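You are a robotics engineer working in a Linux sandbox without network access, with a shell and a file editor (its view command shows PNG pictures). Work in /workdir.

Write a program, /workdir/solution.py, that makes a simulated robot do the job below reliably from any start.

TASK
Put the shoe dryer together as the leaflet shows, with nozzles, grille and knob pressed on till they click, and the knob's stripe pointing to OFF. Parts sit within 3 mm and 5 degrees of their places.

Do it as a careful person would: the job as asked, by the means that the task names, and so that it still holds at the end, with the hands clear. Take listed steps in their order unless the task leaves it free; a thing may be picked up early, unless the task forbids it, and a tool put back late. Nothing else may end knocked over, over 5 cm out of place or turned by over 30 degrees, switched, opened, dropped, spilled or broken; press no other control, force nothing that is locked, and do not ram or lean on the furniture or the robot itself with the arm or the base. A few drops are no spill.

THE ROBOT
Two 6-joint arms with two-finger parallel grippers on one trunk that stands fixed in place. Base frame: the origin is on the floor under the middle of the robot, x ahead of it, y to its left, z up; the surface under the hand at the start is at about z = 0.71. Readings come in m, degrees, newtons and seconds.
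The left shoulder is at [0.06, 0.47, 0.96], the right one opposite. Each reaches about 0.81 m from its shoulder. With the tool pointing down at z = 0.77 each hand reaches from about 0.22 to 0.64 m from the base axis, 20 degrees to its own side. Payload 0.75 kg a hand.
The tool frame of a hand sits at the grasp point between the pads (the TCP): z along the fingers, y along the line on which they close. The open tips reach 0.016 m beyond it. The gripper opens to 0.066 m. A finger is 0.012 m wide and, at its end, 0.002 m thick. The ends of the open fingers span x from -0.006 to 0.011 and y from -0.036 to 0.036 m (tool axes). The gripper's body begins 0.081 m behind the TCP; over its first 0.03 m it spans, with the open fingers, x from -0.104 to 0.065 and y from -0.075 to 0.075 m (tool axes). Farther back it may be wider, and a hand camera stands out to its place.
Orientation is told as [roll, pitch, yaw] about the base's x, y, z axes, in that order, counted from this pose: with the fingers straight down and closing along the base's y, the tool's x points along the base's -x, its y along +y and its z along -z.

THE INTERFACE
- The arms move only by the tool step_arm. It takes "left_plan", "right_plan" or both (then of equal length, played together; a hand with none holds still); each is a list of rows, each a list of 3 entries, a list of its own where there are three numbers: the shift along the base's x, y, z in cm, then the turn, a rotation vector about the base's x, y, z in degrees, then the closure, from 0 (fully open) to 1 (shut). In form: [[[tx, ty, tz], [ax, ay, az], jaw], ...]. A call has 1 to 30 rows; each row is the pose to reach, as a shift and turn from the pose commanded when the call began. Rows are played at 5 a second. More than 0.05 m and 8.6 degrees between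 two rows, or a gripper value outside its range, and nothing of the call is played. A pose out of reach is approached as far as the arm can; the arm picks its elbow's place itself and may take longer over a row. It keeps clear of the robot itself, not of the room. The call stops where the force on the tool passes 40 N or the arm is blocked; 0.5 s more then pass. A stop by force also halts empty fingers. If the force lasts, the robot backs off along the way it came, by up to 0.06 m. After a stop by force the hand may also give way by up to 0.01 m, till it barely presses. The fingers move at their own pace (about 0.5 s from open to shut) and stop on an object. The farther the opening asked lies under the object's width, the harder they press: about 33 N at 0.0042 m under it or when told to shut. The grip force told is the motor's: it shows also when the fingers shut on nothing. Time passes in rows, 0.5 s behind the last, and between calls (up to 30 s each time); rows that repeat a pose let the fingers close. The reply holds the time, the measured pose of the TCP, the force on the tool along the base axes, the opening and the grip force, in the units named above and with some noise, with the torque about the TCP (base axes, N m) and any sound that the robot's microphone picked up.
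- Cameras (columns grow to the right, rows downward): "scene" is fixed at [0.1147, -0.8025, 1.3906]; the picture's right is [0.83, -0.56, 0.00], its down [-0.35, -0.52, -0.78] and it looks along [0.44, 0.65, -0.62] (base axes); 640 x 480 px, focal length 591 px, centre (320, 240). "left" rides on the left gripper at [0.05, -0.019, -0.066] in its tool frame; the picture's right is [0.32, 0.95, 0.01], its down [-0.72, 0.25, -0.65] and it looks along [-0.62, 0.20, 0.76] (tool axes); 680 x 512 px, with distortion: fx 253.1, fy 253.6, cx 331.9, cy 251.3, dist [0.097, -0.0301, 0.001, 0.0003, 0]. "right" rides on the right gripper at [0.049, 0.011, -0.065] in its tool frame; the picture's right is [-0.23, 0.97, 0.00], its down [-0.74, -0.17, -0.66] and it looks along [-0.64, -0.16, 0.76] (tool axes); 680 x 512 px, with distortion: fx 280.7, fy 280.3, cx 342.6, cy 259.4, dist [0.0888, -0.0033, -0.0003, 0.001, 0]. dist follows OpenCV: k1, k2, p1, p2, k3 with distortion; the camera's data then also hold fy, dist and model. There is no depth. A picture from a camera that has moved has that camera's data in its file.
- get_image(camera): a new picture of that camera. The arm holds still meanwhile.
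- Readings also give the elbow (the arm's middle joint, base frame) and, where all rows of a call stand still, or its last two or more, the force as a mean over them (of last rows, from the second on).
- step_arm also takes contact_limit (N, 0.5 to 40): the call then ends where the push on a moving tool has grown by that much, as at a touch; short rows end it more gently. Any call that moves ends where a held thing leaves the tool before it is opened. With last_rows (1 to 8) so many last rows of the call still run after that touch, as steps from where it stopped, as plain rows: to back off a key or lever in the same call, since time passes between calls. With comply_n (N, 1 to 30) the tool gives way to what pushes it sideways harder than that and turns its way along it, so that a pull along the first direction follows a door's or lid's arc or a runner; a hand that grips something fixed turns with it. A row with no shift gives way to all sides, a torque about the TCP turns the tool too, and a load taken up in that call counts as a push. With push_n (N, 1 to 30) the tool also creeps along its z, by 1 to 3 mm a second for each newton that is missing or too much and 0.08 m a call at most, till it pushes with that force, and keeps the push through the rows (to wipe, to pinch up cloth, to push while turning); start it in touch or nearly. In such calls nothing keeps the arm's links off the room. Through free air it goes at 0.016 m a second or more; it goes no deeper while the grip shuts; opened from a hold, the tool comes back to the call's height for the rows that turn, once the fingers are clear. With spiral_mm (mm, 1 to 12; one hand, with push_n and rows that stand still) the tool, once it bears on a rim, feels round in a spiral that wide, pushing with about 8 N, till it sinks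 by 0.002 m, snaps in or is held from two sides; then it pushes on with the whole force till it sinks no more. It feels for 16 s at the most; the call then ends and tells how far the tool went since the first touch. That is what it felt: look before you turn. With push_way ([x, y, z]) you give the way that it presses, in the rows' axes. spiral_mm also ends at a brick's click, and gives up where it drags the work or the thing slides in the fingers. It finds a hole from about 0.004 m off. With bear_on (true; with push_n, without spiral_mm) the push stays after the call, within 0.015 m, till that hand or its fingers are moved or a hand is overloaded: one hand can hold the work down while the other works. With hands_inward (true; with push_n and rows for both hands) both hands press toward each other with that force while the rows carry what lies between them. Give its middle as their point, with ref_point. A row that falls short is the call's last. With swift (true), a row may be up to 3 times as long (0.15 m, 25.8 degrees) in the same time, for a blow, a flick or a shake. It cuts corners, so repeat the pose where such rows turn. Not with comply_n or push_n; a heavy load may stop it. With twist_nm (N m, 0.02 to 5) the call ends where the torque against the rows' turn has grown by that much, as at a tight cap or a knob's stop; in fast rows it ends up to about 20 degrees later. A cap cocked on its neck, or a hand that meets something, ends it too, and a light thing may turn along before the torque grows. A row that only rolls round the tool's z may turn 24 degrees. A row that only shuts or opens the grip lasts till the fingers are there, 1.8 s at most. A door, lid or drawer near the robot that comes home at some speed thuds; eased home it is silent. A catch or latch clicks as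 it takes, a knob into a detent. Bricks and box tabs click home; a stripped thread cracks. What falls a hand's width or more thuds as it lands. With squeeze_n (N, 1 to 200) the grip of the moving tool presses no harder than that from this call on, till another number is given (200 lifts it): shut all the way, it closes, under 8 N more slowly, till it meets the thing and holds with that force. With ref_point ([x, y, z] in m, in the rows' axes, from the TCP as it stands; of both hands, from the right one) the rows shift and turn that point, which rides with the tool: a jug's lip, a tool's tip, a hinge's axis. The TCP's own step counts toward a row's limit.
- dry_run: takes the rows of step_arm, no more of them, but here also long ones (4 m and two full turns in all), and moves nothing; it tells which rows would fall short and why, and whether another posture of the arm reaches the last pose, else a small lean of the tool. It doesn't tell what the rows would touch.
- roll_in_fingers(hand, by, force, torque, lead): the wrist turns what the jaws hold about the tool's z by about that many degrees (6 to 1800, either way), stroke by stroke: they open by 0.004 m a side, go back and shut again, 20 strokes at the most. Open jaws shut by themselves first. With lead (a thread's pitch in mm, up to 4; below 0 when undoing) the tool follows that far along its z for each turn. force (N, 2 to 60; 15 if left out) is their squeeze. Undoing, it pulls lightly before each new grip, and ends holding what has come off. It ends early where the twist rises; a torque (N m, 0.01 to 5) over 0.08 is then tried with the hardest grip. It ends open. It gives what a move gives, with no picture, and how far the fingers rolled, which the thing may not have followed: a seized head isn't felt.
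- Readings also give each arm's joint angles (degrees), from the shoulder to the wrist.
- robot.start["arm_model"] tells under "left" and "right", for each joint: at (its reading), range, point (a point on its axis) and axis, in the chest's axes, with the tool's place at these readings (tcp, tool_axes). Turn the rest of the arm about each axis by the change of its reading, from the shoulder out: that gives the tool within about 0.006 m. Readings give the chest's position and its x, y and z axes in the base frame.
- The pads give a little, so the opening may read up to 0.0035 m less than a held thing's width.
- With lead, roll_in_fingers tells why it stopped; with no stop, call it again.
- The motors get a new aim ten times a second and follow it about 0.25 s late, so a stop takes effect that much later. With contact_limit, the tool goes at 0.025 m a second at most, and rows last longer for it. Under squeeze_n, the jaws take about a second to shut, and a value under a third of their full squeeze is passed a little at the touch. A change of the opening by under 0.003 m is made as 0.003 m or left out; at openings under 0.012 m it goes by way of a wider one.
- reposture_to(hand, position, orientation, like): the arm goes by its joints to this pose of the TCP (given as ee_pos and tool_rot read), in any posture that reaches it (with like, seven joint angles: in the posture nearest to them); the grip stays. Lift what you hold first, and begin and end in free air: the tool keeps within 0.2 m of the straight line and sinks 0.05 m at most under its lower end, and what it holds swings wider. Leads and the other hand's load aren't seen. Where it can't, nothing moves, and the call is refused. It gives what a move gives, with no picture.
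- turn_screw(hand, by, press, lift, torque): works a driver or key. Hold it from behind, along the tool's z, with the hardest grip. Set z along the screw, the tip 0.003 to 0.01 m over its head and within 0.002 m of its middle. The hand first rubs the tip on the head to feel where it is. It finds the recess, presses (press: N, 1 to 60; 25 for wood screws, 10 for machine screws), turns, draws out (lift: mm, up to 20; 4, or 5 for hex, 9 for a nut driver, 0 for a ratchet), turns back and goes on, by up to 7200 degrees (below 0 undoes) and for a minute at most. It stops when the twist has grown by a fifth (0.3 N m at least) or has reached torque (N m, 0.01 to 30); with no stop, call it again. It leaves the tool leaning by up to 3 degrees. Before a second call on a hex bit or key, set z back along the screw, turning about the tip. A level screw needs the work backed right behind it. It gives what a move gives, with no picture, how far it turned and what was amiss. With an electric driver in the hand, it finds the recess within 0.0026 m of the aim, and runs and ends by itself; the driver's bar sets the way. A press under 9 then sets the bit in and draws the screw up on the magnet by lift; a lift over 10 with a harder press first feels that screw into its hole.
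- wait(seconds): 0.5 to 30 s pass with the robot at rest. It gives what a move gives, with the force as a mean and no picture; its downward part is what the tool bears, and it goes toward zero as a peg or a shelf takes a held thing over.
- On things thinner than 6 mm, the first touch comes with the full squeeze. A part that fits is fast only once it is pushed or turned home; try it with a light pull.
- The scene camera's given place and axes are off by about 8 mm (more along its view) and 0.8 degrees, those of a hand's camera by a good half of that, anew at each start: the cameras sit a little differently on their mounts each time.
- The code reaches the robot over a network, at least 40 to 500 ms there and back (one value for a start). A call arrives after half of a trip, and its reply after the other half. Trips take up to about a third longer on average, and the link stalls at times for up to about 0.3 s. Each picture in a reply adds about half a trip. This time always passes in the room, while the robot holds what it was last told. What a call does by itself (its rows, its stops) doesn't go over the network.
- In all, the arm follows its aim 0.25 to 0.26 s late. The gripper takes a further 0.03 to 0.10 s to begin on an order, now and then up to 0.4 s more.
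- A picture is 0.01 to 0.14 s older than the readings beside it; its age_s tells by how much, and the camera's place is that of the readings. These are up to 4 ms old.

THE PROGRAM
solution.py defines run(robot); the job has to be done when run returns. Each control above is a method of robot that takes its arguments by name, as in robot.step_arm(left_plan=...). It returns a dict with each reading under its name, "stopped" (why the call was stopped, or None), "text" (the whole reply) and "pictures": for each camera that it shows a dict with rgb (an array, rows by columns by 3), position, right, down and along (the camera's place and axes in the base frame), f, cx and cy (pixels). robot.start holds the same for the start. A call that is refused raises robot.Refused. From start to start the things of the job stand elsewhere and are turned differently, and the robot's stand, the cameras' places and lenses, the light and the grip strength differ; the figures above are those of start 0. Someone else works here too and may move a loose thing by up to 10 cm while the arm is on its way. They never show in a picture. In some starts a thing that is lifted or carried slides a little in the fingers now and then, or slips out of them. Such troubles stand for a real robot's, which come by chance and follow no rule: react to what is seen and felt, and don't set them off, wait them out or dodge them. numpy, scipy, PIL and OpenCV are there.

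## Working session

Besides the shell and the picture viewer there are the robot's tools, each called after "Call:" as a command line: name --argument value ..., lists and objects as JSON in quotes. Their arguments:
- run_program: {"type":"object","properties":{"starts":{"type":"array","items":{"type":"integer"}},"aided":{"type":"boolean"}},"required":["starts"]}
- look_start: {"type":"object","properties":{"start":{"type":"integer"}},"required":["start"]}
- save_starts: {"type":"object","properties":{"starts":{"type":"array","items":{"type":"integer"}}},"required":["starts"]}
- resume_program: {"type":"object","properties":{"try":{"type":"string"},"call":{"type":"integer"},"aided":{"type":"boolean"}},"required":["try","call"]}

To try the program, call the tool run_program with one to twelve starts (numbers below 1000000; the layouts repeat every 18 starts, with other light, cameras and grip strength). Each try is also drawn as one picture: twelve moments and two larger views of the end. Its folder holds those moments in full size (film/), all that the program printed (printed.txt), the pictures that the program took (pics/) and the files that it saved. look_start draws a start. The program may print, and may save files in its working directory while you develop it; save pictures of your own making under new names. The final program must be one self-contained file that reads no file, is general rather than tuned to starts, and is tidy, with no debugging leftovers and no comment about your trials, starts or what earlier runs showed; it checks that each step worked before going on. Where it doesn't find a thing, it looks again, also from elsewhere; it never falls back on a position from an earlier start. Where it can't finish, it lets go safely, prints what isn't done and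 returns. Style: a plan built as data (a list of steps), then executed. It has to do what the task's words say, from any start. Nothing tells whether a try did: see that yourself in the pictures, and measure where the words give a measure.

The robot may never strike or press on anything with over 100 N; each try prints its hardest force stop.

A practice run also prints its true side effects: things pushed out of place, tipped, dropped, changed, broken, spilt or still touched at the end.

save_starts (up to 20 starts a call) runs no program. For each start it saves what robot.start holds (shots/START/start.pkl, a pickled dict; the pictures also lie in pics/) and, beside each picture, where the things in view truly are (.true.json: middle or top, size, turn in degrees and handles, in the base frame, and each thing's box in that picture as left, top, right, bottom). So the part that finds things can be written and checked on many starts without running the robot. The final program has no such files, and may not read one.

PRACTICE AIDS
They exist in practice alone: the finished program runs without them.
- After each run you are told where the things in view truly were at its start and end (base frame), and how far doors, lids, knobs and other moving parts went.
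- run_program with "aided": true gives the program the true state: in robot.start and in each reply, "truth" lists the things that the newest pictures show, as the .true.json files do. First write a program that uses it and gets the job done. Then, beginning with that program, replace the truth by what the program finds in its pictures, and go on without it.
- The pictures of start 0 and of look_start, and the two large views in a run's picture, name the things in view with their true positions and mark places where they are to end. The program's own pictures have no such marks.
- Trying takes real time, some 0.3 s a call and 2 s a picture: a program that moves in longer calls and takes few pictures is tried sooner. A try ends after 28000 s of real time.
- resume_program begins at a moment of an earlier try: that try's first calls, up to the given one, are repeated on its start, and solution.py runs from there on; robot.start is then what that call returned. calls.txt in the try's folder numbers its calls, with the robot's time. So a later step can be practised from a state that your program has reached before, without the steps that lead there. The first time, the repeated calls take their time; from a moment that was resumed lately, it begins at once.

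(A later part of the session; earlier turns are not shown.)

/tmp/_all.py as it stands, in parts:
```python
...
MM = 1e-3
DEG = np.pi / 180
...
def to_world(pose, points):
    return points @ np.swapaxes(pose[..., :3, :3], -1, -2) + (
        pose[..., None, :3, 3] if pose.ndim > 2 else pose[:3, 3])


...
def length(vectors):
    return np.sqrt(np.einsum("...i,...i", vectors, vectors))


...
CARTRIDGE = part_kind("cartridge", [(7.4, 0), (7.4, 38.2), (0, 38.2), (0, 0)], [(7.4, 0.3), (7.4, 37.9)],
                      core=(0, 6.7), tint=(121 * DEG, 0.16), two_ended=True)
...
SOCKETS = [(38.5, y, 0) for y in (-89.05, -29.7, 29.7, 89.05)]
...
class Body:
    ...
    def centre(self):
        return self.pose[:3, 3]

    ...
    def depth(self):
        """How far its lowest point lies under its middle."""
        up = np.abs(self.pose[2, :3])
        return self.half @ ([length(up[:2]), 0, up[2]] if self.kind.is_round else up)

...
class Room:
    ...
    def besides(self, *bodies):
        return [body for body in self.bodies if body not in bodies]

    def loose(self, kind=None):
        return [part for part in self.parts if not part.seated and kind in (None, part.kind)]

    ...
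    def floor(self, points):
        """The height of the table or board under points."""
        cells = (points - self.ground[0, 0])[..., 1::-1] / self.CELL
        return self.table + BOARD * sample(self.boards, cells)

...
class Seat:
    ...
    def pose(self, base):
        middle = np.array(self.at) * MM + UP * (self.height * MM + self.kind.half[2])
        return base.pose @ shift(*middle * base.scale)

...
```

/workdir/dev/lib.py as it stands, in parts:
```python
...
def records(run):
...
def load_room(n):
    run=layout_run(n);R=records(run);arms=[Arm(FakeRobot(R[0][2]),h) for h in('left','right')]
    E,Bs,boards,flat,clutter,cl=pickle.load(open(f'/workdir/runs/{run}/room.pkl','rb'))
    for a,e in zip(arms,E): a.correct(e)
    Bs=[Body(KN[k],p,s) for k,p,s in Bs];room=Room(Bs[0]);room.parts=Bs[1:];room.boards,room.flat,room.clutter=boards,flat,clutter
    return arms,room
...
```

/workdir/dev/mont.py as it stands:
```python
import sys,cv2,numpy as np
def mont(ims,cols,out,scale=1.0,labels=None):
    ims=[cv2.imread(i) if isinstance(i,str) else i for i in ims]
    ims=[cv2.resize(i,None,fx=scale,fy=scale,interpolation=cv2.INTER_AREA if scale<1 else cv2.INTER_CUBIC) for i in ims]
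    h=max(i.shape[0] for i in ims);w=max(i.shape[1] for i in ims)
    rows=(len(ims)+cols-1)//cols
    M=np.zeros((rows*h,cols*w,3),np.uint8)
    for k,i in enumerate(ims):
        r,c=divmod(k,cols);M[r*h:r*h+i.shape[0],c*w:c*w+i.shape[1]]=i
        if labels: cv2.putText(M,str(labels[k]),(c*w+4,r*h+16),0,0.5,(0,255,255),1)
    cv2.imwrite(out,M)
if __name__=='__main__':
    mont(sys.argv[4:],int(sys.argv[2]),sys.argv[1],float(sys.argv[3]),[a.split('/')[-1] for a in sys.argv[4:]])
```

```bash
cd /workdir && cat dev/lib.py dev/rec.py dev/build.sh dev/ed.py dev/par.sh dev/t_plan.py dev/t_find.py; ls runs; du -sh runs
```

```text
import glob,sys,pickle,time
exec(compile(''.join(open(f).read() for f in sorted(glob.glob('/workdir/src/*.py'))),'/tmp/_all.py','exec'))
open('/tmp/_all.py','w').write(''.join(open(f).read() for f in sorted(glob.glob('/workdir/src/*.py'))))
sys.path.insert(0,'/workdir/dev')
from mont import mont
np.set_printoptions(precision=2,suppress=True,linewidth=200,floatmode='fixed',sign=' ')
class FakeRobot:
    def __init__(s,start): s.start=start
import os,json
def records(run):
    out=[]
    with open(f'/workdir/runs/{run}/rec.pkl','rb') as f:
        while True:
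            try: out.append(pickle.load(f))
            except Exception: break
    files=[f for f in sorted(glob.glob(f'/workdir/runs/{run}/pics/*.png'),key=lambda f:int(os.path.basename(f).split('_')[0])) if not os.path.basename(f).startswith('000')]
    k=0
    for name,kw,r in out:
        if name=='get_image' and k<len(files): r['file']=files[k];k+=1
    return out
def picture(kw,r):
    p=dict(r['pictures'][kw['camera']]);p['rgb']=np.ascontiguousarray(cv2.imread(r['file'])[...,::-1]);return p
def layout_run(n): return ('008' if n<6 else '009')+f'_start{n}'
def dataset(n):
    run=layout_run(n) if isinstance(n,int) else n
    R=records(run);arms={h:Arm(FakeRobot(R[0][2]),h) for h in('left','right')}
    f=f'/workdir/runs/{run}/errors.npy'
    if os.path.exists(f):
        for a,e in zip(arms.values(),np.load(f)): a.correct(e)
    V=[];truth={}
    for name,kw,r in R:
        for t in r.get('truth') or []:
            if not any(k[0]==t['name'] and np.linalg.norm(np.subtract(k[1],t['centre']))<.015 for k in truth): truth[t['name'],tuple(t['centre'])]=t
        if 'time_s' in r:
            for a in arms.values(): a.read(r)
        if name=='get_image': V.append(View(arms[kw['camera']],picture(kw,r)))
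    return list(arms.values()),V,list(truth.values())
def commands(R):
    """yield (index, side, arm, aims per row, reply) for step_arm calls"""
    arms={h:Arm(FakeRobot(R[0][2]),h) for h in('left','right')};cmd={}
    for i,(name,kw,r) in enumerate(R):
        if not isinstance(r,dict): continue
        if name=='reposture_to':
            T=shift(*kw['position']);T[:3,:3]=Rotation.from_euler('xyz',kw['orientation'],True).as_matrix();cmd[kw['hand']]=T@turn('y',np.pi);arms[kw['hand']].read(r)
        if name=='step_arm':
            h='left' if 'left_plan' in kw else 'right';a=arms[h];Ts=[]
            if h not in cmd: continue
            for s,t,j in kw[h+'_plan']:
                T=cmd[h].copy();T[:3,3]+=np.array(s)/100;T[:3,:3]=Rotation.from_rotvec(t,True).as_matrix()@T[:3,:3];Ts.append(T)
            cmd[h]=T;a.before=a.q;a.read(r)
            yield i,h,a,a.joints_for(np.array(Ts),True),r
def zoom(v,P,half,n=300,pts=None,gamma=.75):
    P=np.array(P,float);z=unit(P-v.eye);x=unit(np.cross(z,[0.001,0,1]));y=np.cross(z,x)
    a,b=np.meshgrid(*[np.linspace(-half,half,n)]*2)
    im=cv2.remap(v.rgb[...,::-1].copy(),v.project(P+a[...,None]*x+b[...,None]*y).astype('f4'),None,cv2.INTER_CUBIC)
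    im=(255*(im/255)**gamma).astype('u1')
    if pts is not None and len(pts):
        d=pts-v.eye;d=d/(d@z)[:,None]*length(P-v.eye)
        for u,w in zip((d@x/half+1)/2*(n-1),(d@y/half+1)/2*(n-1)):
            if abs(u)<1e4 and abs(w)<1e4: cv2.circle(im,(int(u*8),int(w*8)),6,(0,0,255),-1,cv2.LINE_AA,3)
    return im
def nearest(V,P,k,r=.02):
    P=np.array(P);o=P+np.r_[np.eye(3),-np.eye(3)]*r
    return sorted([v for v in V if v.shows(v.project(o)).all()],key=lambda v:length(v.eye-P))[:k]
def trace(*a): pass
KN={k.name:k for k in(CARTRIDGE,FILTER,KNOB,GRILLE,CUP,PIPE,NOZZLE,BASE)}
def load_room(n):
    run=layout_run(n);R=records(run);arms=[Arm(FakeRobot(R[0][2]),h) for h in('left','right')]
    E,Bs,boards,flat,clutter,cl=pickle.load(open(f'/workdir/runs/{run}/room.pkl','rb'))
    for a,e in zip(arms,E): a.correct(e)
    Bs=[Body(KN[k],p,s) for k,p,s in Bs];room=Room(Bs[0]);room.parts=Bs[1:];room.boards,room.flat,room.clutter=boards,flat,clutter
    return arms,room
def kept(run):
    out=[]
    with open(f'/workdir/runs/{run}/keep.pkl','rb') as f:
        while True:
            try: out.append(pickle.load(f))
            except Exception: break
    return out
class Run:
    """views by call number, with the run's own calibration"""
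    def __init__(s,run):
        s.R=records(run);s.K=kept(run);s.arms={h:Arm(FakeRobot(s.R[0][2]),h) for h in('left','right')}
        E,Bs=[k for k in s.K if k[1]=='room'][0][2][:2]
        for a,e in zip(s.arms.values(),E): a.correct(e)
        s.bodies=[Body(KN[k],p,sc) for k,p,sc in Bs];s.base=s.bodies[0]
        s.pics=[i for i,(n,kw,r) in enumerate(s.R) if n=='get_image']
        V=[s.view(i) for i in s.pics[:26]]
        for a in s.arms.values(): balance_colours(a,V)
    def view(s,i):
        j=i
        while not(isinstance(s.R[j][2],dict) and 'time_s' in s.R[j][2]): j-=1
        n,kw,r=s.R[i];a=s.arms[kw['camera']];a.read(s.R[j][2]);v=View(a,picture(kw,r));v.call=i;return v
    def views(s,a,b): return [s.view(i) for i in s.pics if a<=i<=b]

# ---- dev recorder (not part of the final program)
import pickle as _pickle, traceback as _tb, time as _time
np.set_printoptions(precision=2,suppress=True,linewidth=200,floatmode='fixed')
class _Rec:
    def __init__(s,robot):
        s._r=robot;s.start=robot.start;s.Refused=robot.Refused;s.n=0;s.pics=0;s.last=robot.start
        s._f=open('rec.pkl','wb');s._put('start',{},robot.start)
    def _put(s,name,kw,r):
        if isinstance(r,dict):
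            r=dict(r);r['pictures']={c:{k:v for k,v in p.items() if k!='rgb'} for c,p in r.get('pictures',{}).items()}
        _pickle.dump((name,kw,r),s._f);s._f.flush()
    def __getattr__(s,name):
        def f(**kw):
            s.n+=1
            try: r=getattr(s._r,name)(**kw)
            except s.Refused as e: s._put(name,kw,str(e));trace('REFUSED',name,str(e));raise
            s.last=r;s._put(name,kw,r);return r
        return f
def trace(*a):
    with open('log.txt','a') as f: print(_ROBOT.n,*['%.2f'%x if isinstance(x,float) else x for x in a],file=f)
def keep(tag,*a):
    with open('keep.pkl','ab') as f: _pickle.dump((_ROBOT.n,tag,a),f)
_run=run
def run(robot):
    global _ROBOT
    _ROBOT=_Rec(robot)
    try: _run(_ROBOT)
    except Exception: print(_tb.format_exc()[-900:])
    print('cpu %.0f s, calls %d'%(_time.process_time(),_ROBOT.n))
#!/bin/bash
# build.sh -> test build with recorder; build.sh final -> clean build
cd /workdir
if [ "$1" = final ]; then cat src/*.py | grep -v '# DEV$' > solution.py; else cat src/*.py $1 dev/rec.py > solution.py; fi
python -c "import solution" && wc -l solution.py
def sub(f,a,b,n=1):
    f='/workdir/src/'+f;s=open(f).read();assert s.count(a)>=1,(f,a);open(f,'w').write(s.replace(a,b) if n==0 else s.replace(a,b,n))
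def cut(f,a,b,new):
    f='/workdir/src/'+f;s=open(f).read();i=s.index(a);j=s.index(b,i) if b else len(s);open(f,'w').write(s[:i]+new+s[j:])
#!/bin/bash
# run a per-layout dev script on all 18 layouts, two at a time
export OMP_NUM_THREADS=1 OPENBLAS_NUM_THREADS=1; cd /workdir
python $1 0 1 2 3 4 5 6 7 8 > /tmp/a.txt 2>&1 & python $1 9 10 11 12 13 14 15 16 17 > /tmp/b.txt 2>&1; wait; cat /tmp/a.txt /tmp/b.txt
from lib import *
for n in map(int,sys.argv[1:]):
    arms,room=load_room(n);t0=time.time();out=[]
    steps=[[Seat(CARTRIDGE,SLOT,0,14)],[Seat(FILTER,WELL,0,10)],[Seat(KNOB,SHAFT,0,10)],[Seat(GRILLE,WELL,0,18)],[Seat(CUP,a,0,29) for a in SOCKETS],[Seat(PIPE,a,0,29) for a in SOCKETS],[Seat(NOZZLE,a,100.8,14) for a in SOCKETS]]
    for seats in steps:
        out.append(seats[0].kind.name[:4].upper())
        for it in range(12):
            free=[s for s in seats if not s.part]
            if not free: break
            parts=[p for p in room.parts if p.kind is seats[0].kind and not p.seated]
            legs=[[pl.first_leg(s.pose(room.base)) for s in free] for pl in(Planner(room,arms,p) for p in parts)]
            C=np.minimum([[g.cost for g in row] for row in legs],99)
            perm=min(itertools.permutations(range(len(parts))),key=lambda p:C[p,range(len(free))].sum())
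            j=int(np.argmax(C[perm,range(len(free))]));g=legs[perm[j]][j];p=parts[perm[j]]
            direct=np.allclose(g.goal,free[j].pose(room.base))
            lean=np.arccos(-g.hold[2,2] if not p.kind.two_ended else abs(g.hold[2,2]))/DEG
            out.append('%s%s%.0f/%.1f'%(g.arm.side[0],'' if direct else '>',lean,g.cost))
            p.pose=g.goal
            if direct: p.seated=True;free[j].part=p
    print(n,' '.join(out),'%.0fs'%(time.time()-t0))
from lib import *
cv2.setNumThreads(1)
KINDS={'scent cartridge':CARTRIDGE,'air filter':FILTER,'timer knob':KNOB,'filter grille':GRILLE,'drip cup':CUP,'air pipe':PIPE,'air nozzle':NOZZLE}
for n in map(int,sys.argv[1:]):
    arms,V,tr=dataset(n)
    for a in arms: balance_colours(a,V)
    t=[t for t in tr if t['name']=='shoe dryer'][0];s=t['size'][0]/.24
    T0=shift(*t['centre'][:2],t['foot_top_z'][0]+DECK_HEIGHT*s)@turn('z',(t['yaw']+90)*DEG)
    t0=time.time();S=V[:13]+V[16:29];ms=[]
    for g in base_guesses(S,.71):
        B=Body(BASE,g,1.0);B=fit(B,best_views(S,B.centre,10,.05),[12,12,10,1,1,6,3],reaches=(14,9,5,3));ms.append(B.match)
        if B.match>.5: break
    print(n,len(ms),end=' | ')
    B=fit(B,best_views(V,B.centre,16,.05),[12,12,10,1,1,6,3],reaches=(5,3))
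    se=Search(V,B.centre[2]-DECK_HEIGHT*B.scale,B.scale);out=[B]
    for K,c in((PIPE,4),(NOZZLE,4),(FILTER,1),(CARTRIDGE,1),(GRILLE,1),(CUP,4),(KNOB,1)):
        se.log=[];out+=se.find(K,out,c);print(K.name[:4],se.log[-1],end=' ')
    print(int(time.time()-t0),'s')
    for t in tr:
        if t['name'] not in KINDS: continue
        K=KINDS[t['name']];c=to_world(B.pose@inverse(T0),np.array(t['centre']))
        b=min([b for b in out if b.kind is K],key=lambda b:length(b.centre-c),default=B);tl=np.arccos(abs(b.pose[2,2]) if K.two_ended else b.pose[2,2])/DEG
        if length(b.centre-c)>.004 or abs(tl-t['tilt'])>5: print('   BAD',K.name,c,(b.centre-c)*1e3,t['tilt'],round(tl,1),b.match)
    pickle.dump([(b.kind.name,b.pose,b.scale) for b in out],open(f'runs/{layout_run(n)}/fits.pkl','wb'))
    mont([zoom(v,b.centre,.03,160,b.edges(v,[B])[0]) for b in out[-1:] for v in best_views(V,b.centre,2)],1,f'view/k{n:02d}.png')
002_start1
003_start0
005_start0
005_start1
006_start0
007_start14
007_start17
007_start32
008_start0
008_start1
008_start2
008_start3
008_start4
008_start5
009_start10
009_start11
009_start12
009_start13
009_start14
009_start15
009_start16
009_start17
009_start6
009_start7
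009_start8
009_start9
010_start1
010_start17
010_start9
011_start18
011_start20
011_start21
011_start22
011_start24
011_start28
1.8G	runs
```

```bash
cd /workdir && ls runs/011_start18 runs/011_start18/film | head -40; cat runs/011_start18/log.txt | cut -c1-220 | head -150
```

```text
runs/011_start18:
calls.txt
film
film.png
keep.pkl
log.txt
pics
printed.txt
rec.pkl
solution.py

runs/011_start18/film:
00_0s.png
01_28s.png
02_55s.png
03_80s.png
04_107s.png
05_168s.png
06_262s.png
07_334s.png
08_421s.png
09_531s.png
10_665s.png
11_790s.png
73 base 0.24 0.69 [ 0.51 -0.10  0.77] 0.99
73 found pipe ([0.619, 0.242, 0.776], 0, 0.68) ([0.617, 0.137, 0.776], 0, 0.66) ([0.509, -0.447, 0.776], 0, 0.61) ([0.539, -0.304, 0.776], 0, 0.57)
73 found nozzle ([0.375, 0.299, 0.727], 89, 0.78) ([0.471, 0.137, 0.741], 1, 0.65) ([0.312, -0.39, 0.736], 91, 0.63) ([0.379, -0.402, 0.735], 89, 0.53)
73 found filter ([0.509, 0.381, 0.719], 0, 0.69)
73 found cartridge ([0.334, -0.299, 0.736], 1, 0.6)
73 found grille ([0.409, 0.144, 0.728], 0, 0.8)
73 found drip cup ([0.539, 0.129, 0.727], 0, 0.77) ([0.458, 0.267, 0.726], 0, 0.72) ([0.43, -0.434, 0.727], 0, 0.66) ([0.395, -0.299, 0.726], 0, 0.53)
73 found knob ([0.365, -0.199, 0.72], 1, 0.58)
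73 ==== cartridge right lean 5.00 cost 0.16 seat
75 seen [ 0.27  0.14 -0.02] 1.03 0.68 0.68 62
77 seen [-0.07  0.10  0.02] 0.22 0.60 0.60 81
78 settle [ 0.83 -0.20  1.20] [-0.03 -0.23  0.04 -0.19 -0.02 -0.08]
79 seen [ 0.01 -0.01  0.02] 1.01 0.50 0.50 108
80 closed 14.10 14.67
82 inhand [ 2.39  0.15 20.17] 0.49 0.50 [-0.07  0.02  0.13] 0.15 14.10
84 dryer 0.40 0.74 144
86 inhand [ 2.43  0.12 20.22] 0.57 0.60 [-1.88 -0.07  2.85] 3.56 14.10
87 settle [-0.10 -0.30 -0.66] [ 0.01  0.08 -0.03 -0.07  0.05  0.06]
88 dip [ 0.29  0.06 -3.62]
89 push 3 [0.56 0.09 7.68] [2.4, 2.0, 8.9] 
90 push 4 [ 0.31 -0.01  6.78] [-2.6, -3.7, 9.2] 
91 push 9 [-0.25 -0.35  3.22] [-3.2, -2.8, 12.0] 
92 push 14 [-0.14 -0.71 -0.56] [3.4, 3.3, 17.4] 
93 push 18 [-0.10 -0.68 -0.49] [-2.8, -2.0, 19.5] 
94 push 3 [-0.06 -0.57 -0.79] [4.7, 2.8, 13.9] 
95 push 22 [ 0.06 -0.68 -0.58] [-2.7, -3.2, 25.6] 
96 push 0 [-0.21 -0.59 -0.94] [-2.0, -1.6, -2.0] 
103 seen [-0.14  0.14  0.58] 2.07 0.54 0.54 88
103 RESULT cartridge [ 0.51 -0.36  1.92]
103 ==== filter left lean 25.00 cost 0.72 seat
106 seen [ 0.71  1.04 -0.01] 1.59 0.65 0.65 86
108 seen [0.01 0.08 0.11] 0.24 0.61 0.61 105
109 settle [ 0.58 -0.19 -0.14] [ 0.15  0.14 -0.14 -0.50  0.20  0.44]
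110 seen [0.16 0.39 0.10] 0.27 0.54 0.54 127
111 closed 38.40 39.74
113 inhand [ 5.02 -0.09 18.16] 0.52 0.52 [ 0.55 -0.10 -0.84] 0.29 38.40
115 dryer 0.46 0.69 199
117 inhand [ 4.91 -0.12 18.00] 0.53 0.56 [-0.43 -0.05  1.17] 3.22 38.40
118 settle [-0.13  0.82 -1.47] [-0.04  0.11  0.03 -0.01  0.06  0.06]
119 settle [-0.01 -0.01 -0.45] [ 0.01  0.12 -0.18 -0.02  0.15  0.10]
120 dip [ 0.40 -0.10 -6.22]
121 push 4 [ 0.71 -0.07  0.44] [0.4, 1.2, 6.2] 
122 push 0 [ 0.47 -0.25  0.22] [0.4, -0.1, -0.2] 
128 seen [-1.54  0.87  0.89] 3.67 0.57 0.57 109
128 RESULT filter [1.25 1.11 3.66]
128 ==== knob right lean 0.00 cost 0.04 seat
131 seen [-0.36  0.16 -0.10] 1.01 0.41 0.41 73
133 seen [-0.48 -0.56 -0.05] 0.41 0.11 0.08 89
133 SETBACK the knob is not where it was expected
145 found knob ([0.347, -0.126, 0.72], 0, 0.57)
145 ==== knob right lean 0.00 cost 0.03 seat
148 seen [ 0.04 -0.03 -0.01] 0.77 0.47 0.47 73
150 seen [ 0.45 -0.07 -0.00] 0.36 0.44 0.44 89
151 settle [1.67 1.89 1.40] [-0.02 -0.04 -0.30  0.01 -0.03  0.05]
152 settle [-0.33 -0.59 -0.05] [-0.01 -0.05  0.13 -0.01 -0.02  0.09]
153 seen [-0.43 -0.08 -0.06] 0.30 0.39 0.39 113
154 closed 29.40 30.33
156 inhand [ 1.84 -0.03 13.79] 0.45 0.46 [-0.42 -0.11  0.87] 1.01 29.40
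158 dryer 0.62 0.53 165
160 inhand [ 2.09 -0.08 13.99] 0.53 0.43 [-1.05 -0.01  0.90] 9.21 29.40
161 settle [0.12 0.82 0.05] [ 0.12 -0.05  0.08 -0.15 -0.24  0.13]
162 dip [ 1.39  1.42 -0.82]
163 push 3 [1.65 1.34 8.91] [-1.6, -1.4, 14.0] 
164 push 6 [1.63 1.21 8.99] [-0.7, 0.7, 14.2] 
166 inhand [ 2.00 -0.03 14.08] 0.52 0.54 [-0.89  0.01  1.21] 2.99 29.40
167 settle [-0.39 -0.90 -0.87] [-0.01  0.03  0.13 -0.11 -0.01  0.00]
168 settle [ 0.78 -0.04 -0.33] [-0.05  0.09 -0.11 -0.01 -0.05 -0.08]
169 dip [ 0.68  0.16 -1.81]
170 push 3 [-0.23  0.09  3.96] [-0.8, 0.3, 3.7] 
171 push 4 [-0.10 -0.04  0.75] [-2.1, -1.3, 6.6] 
172 push 9 [-0.10 -0.04  0.65] [-2.1, -1.0, 14.5] 
173 push 14 [ 0.05 -0.05  0.05] [0.6, -0.5, 16.7] snap
174 push 0 [-0.09  0.15 -0.25] [2.1, 2.7, -3.7] snap
180 seen [-0.38 -0.65  0.32] 1.73 0.63 0.63 118
180 RESULT knob [0.70 0.07 1.70]
180 ==== grille left lean 30.00 cost 0.53 seat
183 seen [0.56 0.39 0.34] 0.31 0.74 0.74 266
185 seen [ 0.02 -0.23  0.08] 0.22 0.70 0.19 320
185 SETBACK the grille is not where it was expected
197 found grille ([0.409, 0.144, 0.729], 0, 0.74)
197 ==== grille left lean 30.00 cost 0.53 seat
199 seen [ 0.53  0.13 -0.13] 0.25 0.75 0.70 270
201 seen [-0.19  0.12 -0.16] 0.10 0.70 0.18 317
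201 SETBACK the grille is not where it was expected
213 found grille ([0.409, 0.144, 0.729], 0, 0.79)
213 ==== grille left lean 30.00 cost 0.53 seat
215 seen [ 0.34  0.06 -0.19] 0.20 0.74 0.64 272
217 seen [ 0.21  0.04 -0.03] 0.35 0.71 0.33 317
218 settle [ 0.34 -0.22 -0.69] [ 0.01  0.25 -0.33  0.11  0.26 -0.06]
219 seen [-0.24 -0.16 -0.08] 0.15 0.69 0.00 348
219 SETBACK the grille is not where it was expected
231 found grille ([0.409, 0.144, 0.729], 0, 0.75)
231 ==== grille left lean 30.00 cost 0.53 seat
233 seen [ 0.40  0.16 -0.29] 0.24 0.74 0.57 271
235 seen [ 0.20 -0.01 -0.03] 0.39 0.71 0.26 317
235 SETBACK the grille is not where it was expected
247 found grille ([0.409, 0.144, 0.729], 0, 0.75)
247 ==== grille left lean 30.00 cost 0.53 seat
249 seen [ 0.39  0.35 -0.19] 0.19 0.74 0.60 272
251 seen [0.02 0.07 0.11] 0.48 0.71 0.27 317
251 SETBACK the grille is not where it was expected
263 found grille ([0.409, 0.144, 0.729], 0, 0.76)
263 ==== grille left lean 30.00 cost 0.53 seat
265 seen [ 0.36  0.12 -0.24] 0.32 0.75 0.75 274
267 seen [-0.01  0.10 -0.15] 0.31 0.70 0.36 316
268 settle [ 0.37 -0.15 -0.48] [-0.03  0.13 -0.16  0.04  0.05 -0.27]
269 seen [0.23 0.40 0.10] 0.22 0.69 0.00 346
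269 SETBACK the grille is not where it was expected
281 found grille ([0.409, 0.144, 0.729], 0, 0.77)
281 ==== grille left lean 30.00 cost 0.53 seat
283 seen [ 0.25  0.40 -0.18] 0.24 0.75 0.75 269
285 seen [-0.10 -0.04 -0.07] 0.26 0.71 0.12 316
285 SETBACK the grille is not where it was expected
297 found grille ([0.409, 0.144, 0.729], 0, 0.75)
297 ==== grille left lean 30.00 cost 0.53 seat
299 seen [ 0.42 -0.04 -0.27] 0.24 0.73 0.64 274
301 seen [-0.01  0.11 -0.10] 0.14 0.70 0.34 319
302 settle [ 0.94  0.51 -0.16] [-0.10  0.08 -0.09 -0.09  0.05 -0.15]
303 seen [0.07 0.13 0.01] 0.16 0.68 0.00 350
303 SETBACK the grille is not where it was expected
315 found grille ([0.409, 0.144, 0.729], 0, 0.76)
315 ==== grille left lean 30.00 cost 0.53 seat
317 seen [ 0.52  0.26 -0.09] 0.50 0.75 0.45 271
319 seen [ 0.10  0.01 -0.06] 0.22 0.69 0.23 318
319 SETBACK the grille is not where it was expected
```

View /workdir/start0/pics/000_scene.png

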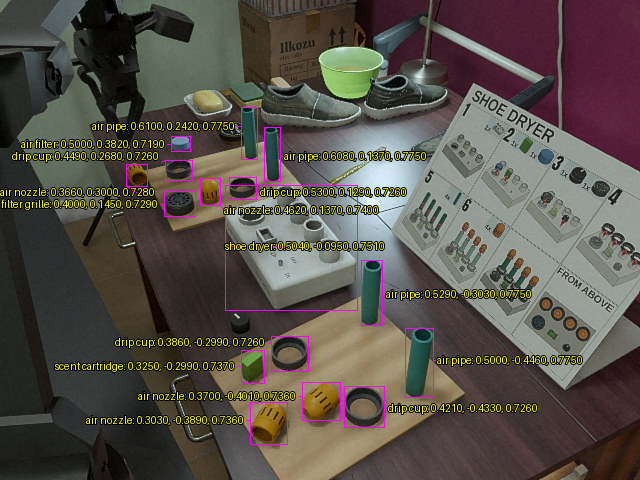

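```bash
cd /workdir/dev && cat > /tmp/q.py <<'E'
from lib import *
R=records('011_start18');print(R[0][2]['truth'][0]); print([t['name'] for t in R[0][2]['truth']])
for n in (3,6):
    arms,room=load_room(n);p=room.loose(CARTRIDGE)[0]
    print(n,p.centre,p.pose[:3,:3].T,'bottom',(p.centre[2]-p.depth()-room.table)*1e3,'floor',(room.floor(p.centre)-room.table)*1e3)
    print(sorted([(round(length((b.centre-p.centre)[:2])*1e3),b.kind.name,round(np.arctan2(*(b.centre-p.centre)[1::-1])/DEG)) for b in room.besides(p)])[:6])
    print('base',room.base.centre,np.arctan2(room.base.pose[1,0],room.base.pose[0,0])/DEG)
for n in range(18):
    arms,room=load_room(n);S=to_world(room.base.pose,np.array(SOCKETS)*MM)
    print(n,room.base.centre*100,round(np.arctan2(room.base.pose[1,0],room.base.pose[0,0])/DEG),np.min([length((S-a.shoulder)[:,:2]) for a in arms],0)*100)
E
PYTHONPATH=. python /tmp/q.py
```

```text
Traceback (most recent call last):
  File "/tmp/q.py", line 1, in <module>
    from lib import *
  File "/workdir/dev/lib.py", line 2, in <module>
    exec(compile(''.join(open(f).read() for f in sorted(glob.glob('/workdir/src/*.py'))),'/tmp/_all.py','exec'))
    ~~~~^^^^^^^^^^^^^^^^^^^^^^^^^^^^^^^^^^^^^^^^^^^^^^^^^^^^^^^^^^^^^^^^^^^^^^^^^^^^^^^^^^^^^^^^^^^^^^^^^^^^^^^^
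  File "/tmp/_all.py", line 12, in <module>
    import cv2
ModuleNotFoundError: No module named 'cv2'
```

```bash
cd /workdir && cat > dev/q.sh <<'E'
#!/bin/bash
# run python from stdin with the dev lib
cd /workdir; (echo "from lib import *"; cat) > dev/_q$$.py; python dev/_q$$.py "$@"; rm dev/_q$$.py
E
chmod +x dev/q.sh; dev/q.sh < /tmp/q.py
```

```text
{'name': 'shoe dryer', 'centre': [0.504, -0.095, 0.751], 'size': [0.237, 0.152, 0.082], 'yaw': -97.0, 'tilt': 0, 'foot_top_z': [0.71, 0.791]}
['shoe dryer', 'drip cup', 'air pipe', 'drip cup', 'air pipe', 'drip cup', 'air pipe', 'drip cup', 'air pipe', 'air filter', 'scent cartridge', 'air nozzle', 'air nozzle', 'air nozzle', 'air nozzle', 'filter grille']
3 [ 0.27 -0.35  0.71] [[-0.01 -0.00 -1.00]
 [-0.70  0.71  0.00]
 [ 0.71  0.70 -0.01]] bottom -1.647870925949868 floor 0.0
[(78, 'nozzle', 45), (131, 'nozzle', -1), (141, 'drip cup', 81), (194, 'knob', 55), (230, 'drip cup', 0), (304, 'pipe', -6)]
base [ 0.48 -0.04  0.76] 0.3277727461003615
6 [ 0.25 -0.41  0.72] [[-0.13  0.99 -0.02]
 [ 0.01  0.02  1.00]
 [ 0.99  0.13 -0.01]] bottom -0.8550781985661171 floor 0.0
[(83, 'nozzle', -34), (130, 'drip cup', 76), (161, 'nozzle', -15), (194, 'knob', 27), (237, 'drip cup', -19), (271, 'pipe', 5)]
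base [ 0.47 -0.17  0.77] -4.97574144680086
0 [51.37 -9.52 76.57] -7 [ 55.77  59.55  63.66  68.04]
1 [ 47.12   0.10  76.16] 2 [ 59.26  63.14  62.73  58.61]
2 [52.44 -7.73 77.13] 4 [ 59.46  62.36  65.68  67.37]
3 [47.70 -3.88 75.84] 0 [ 57.03  60.75  64.81  61.89]
4 [55.50 -9.50 76.47] 6 [ 61.61  64.05  66.93  70.19]
5 [49.43 -7.30 77.19] -5 [ 55.61  59.46  63.64  66.34]
6 [ 46.55 -17.02  76.51] -5 [ 48.30  51.57  55.28  59.35]
7 [47.55 -6.23 75.79] 3 [ 55.90  59.29  63.06  63.05]
8 [54.60 -9.75 76.80] 3 [ 60.14  62.90  66.09  69.63]
9 [ 47.42   5.99  77.75] 5 [ 64.02  63.05  58.69  54.64]
10 [ 44.04 -11.27  76.09] -3 [ 49.31  52.96  57.00  61.35]
11 [ 42.65 -16.23  77.45] -2 [ 45.63  48.94  52.71  56.85]
12 [ 47.43   5.16  76.93] 3 [ 63.08  63.67  59.44  55.52]
13 [48.59 -5.19 75.99] 5 [ 57.70  60.93  64.55  62.76]
14 [48.25 -2.16 76.61] 0 [ 58.43  62.26  65.27  61.22]
15 [ 54.06 -13.14  77.62] -2 [ 57.25  60.24  63.65  67.40]
16 [ 50.59 -16.02  76.83] 6 [ 54.31  56.45  59.11  62.22]
17 [46.73 -2.09 76.54] 7 [ 58.44  61.78  63.56  58.94]
```

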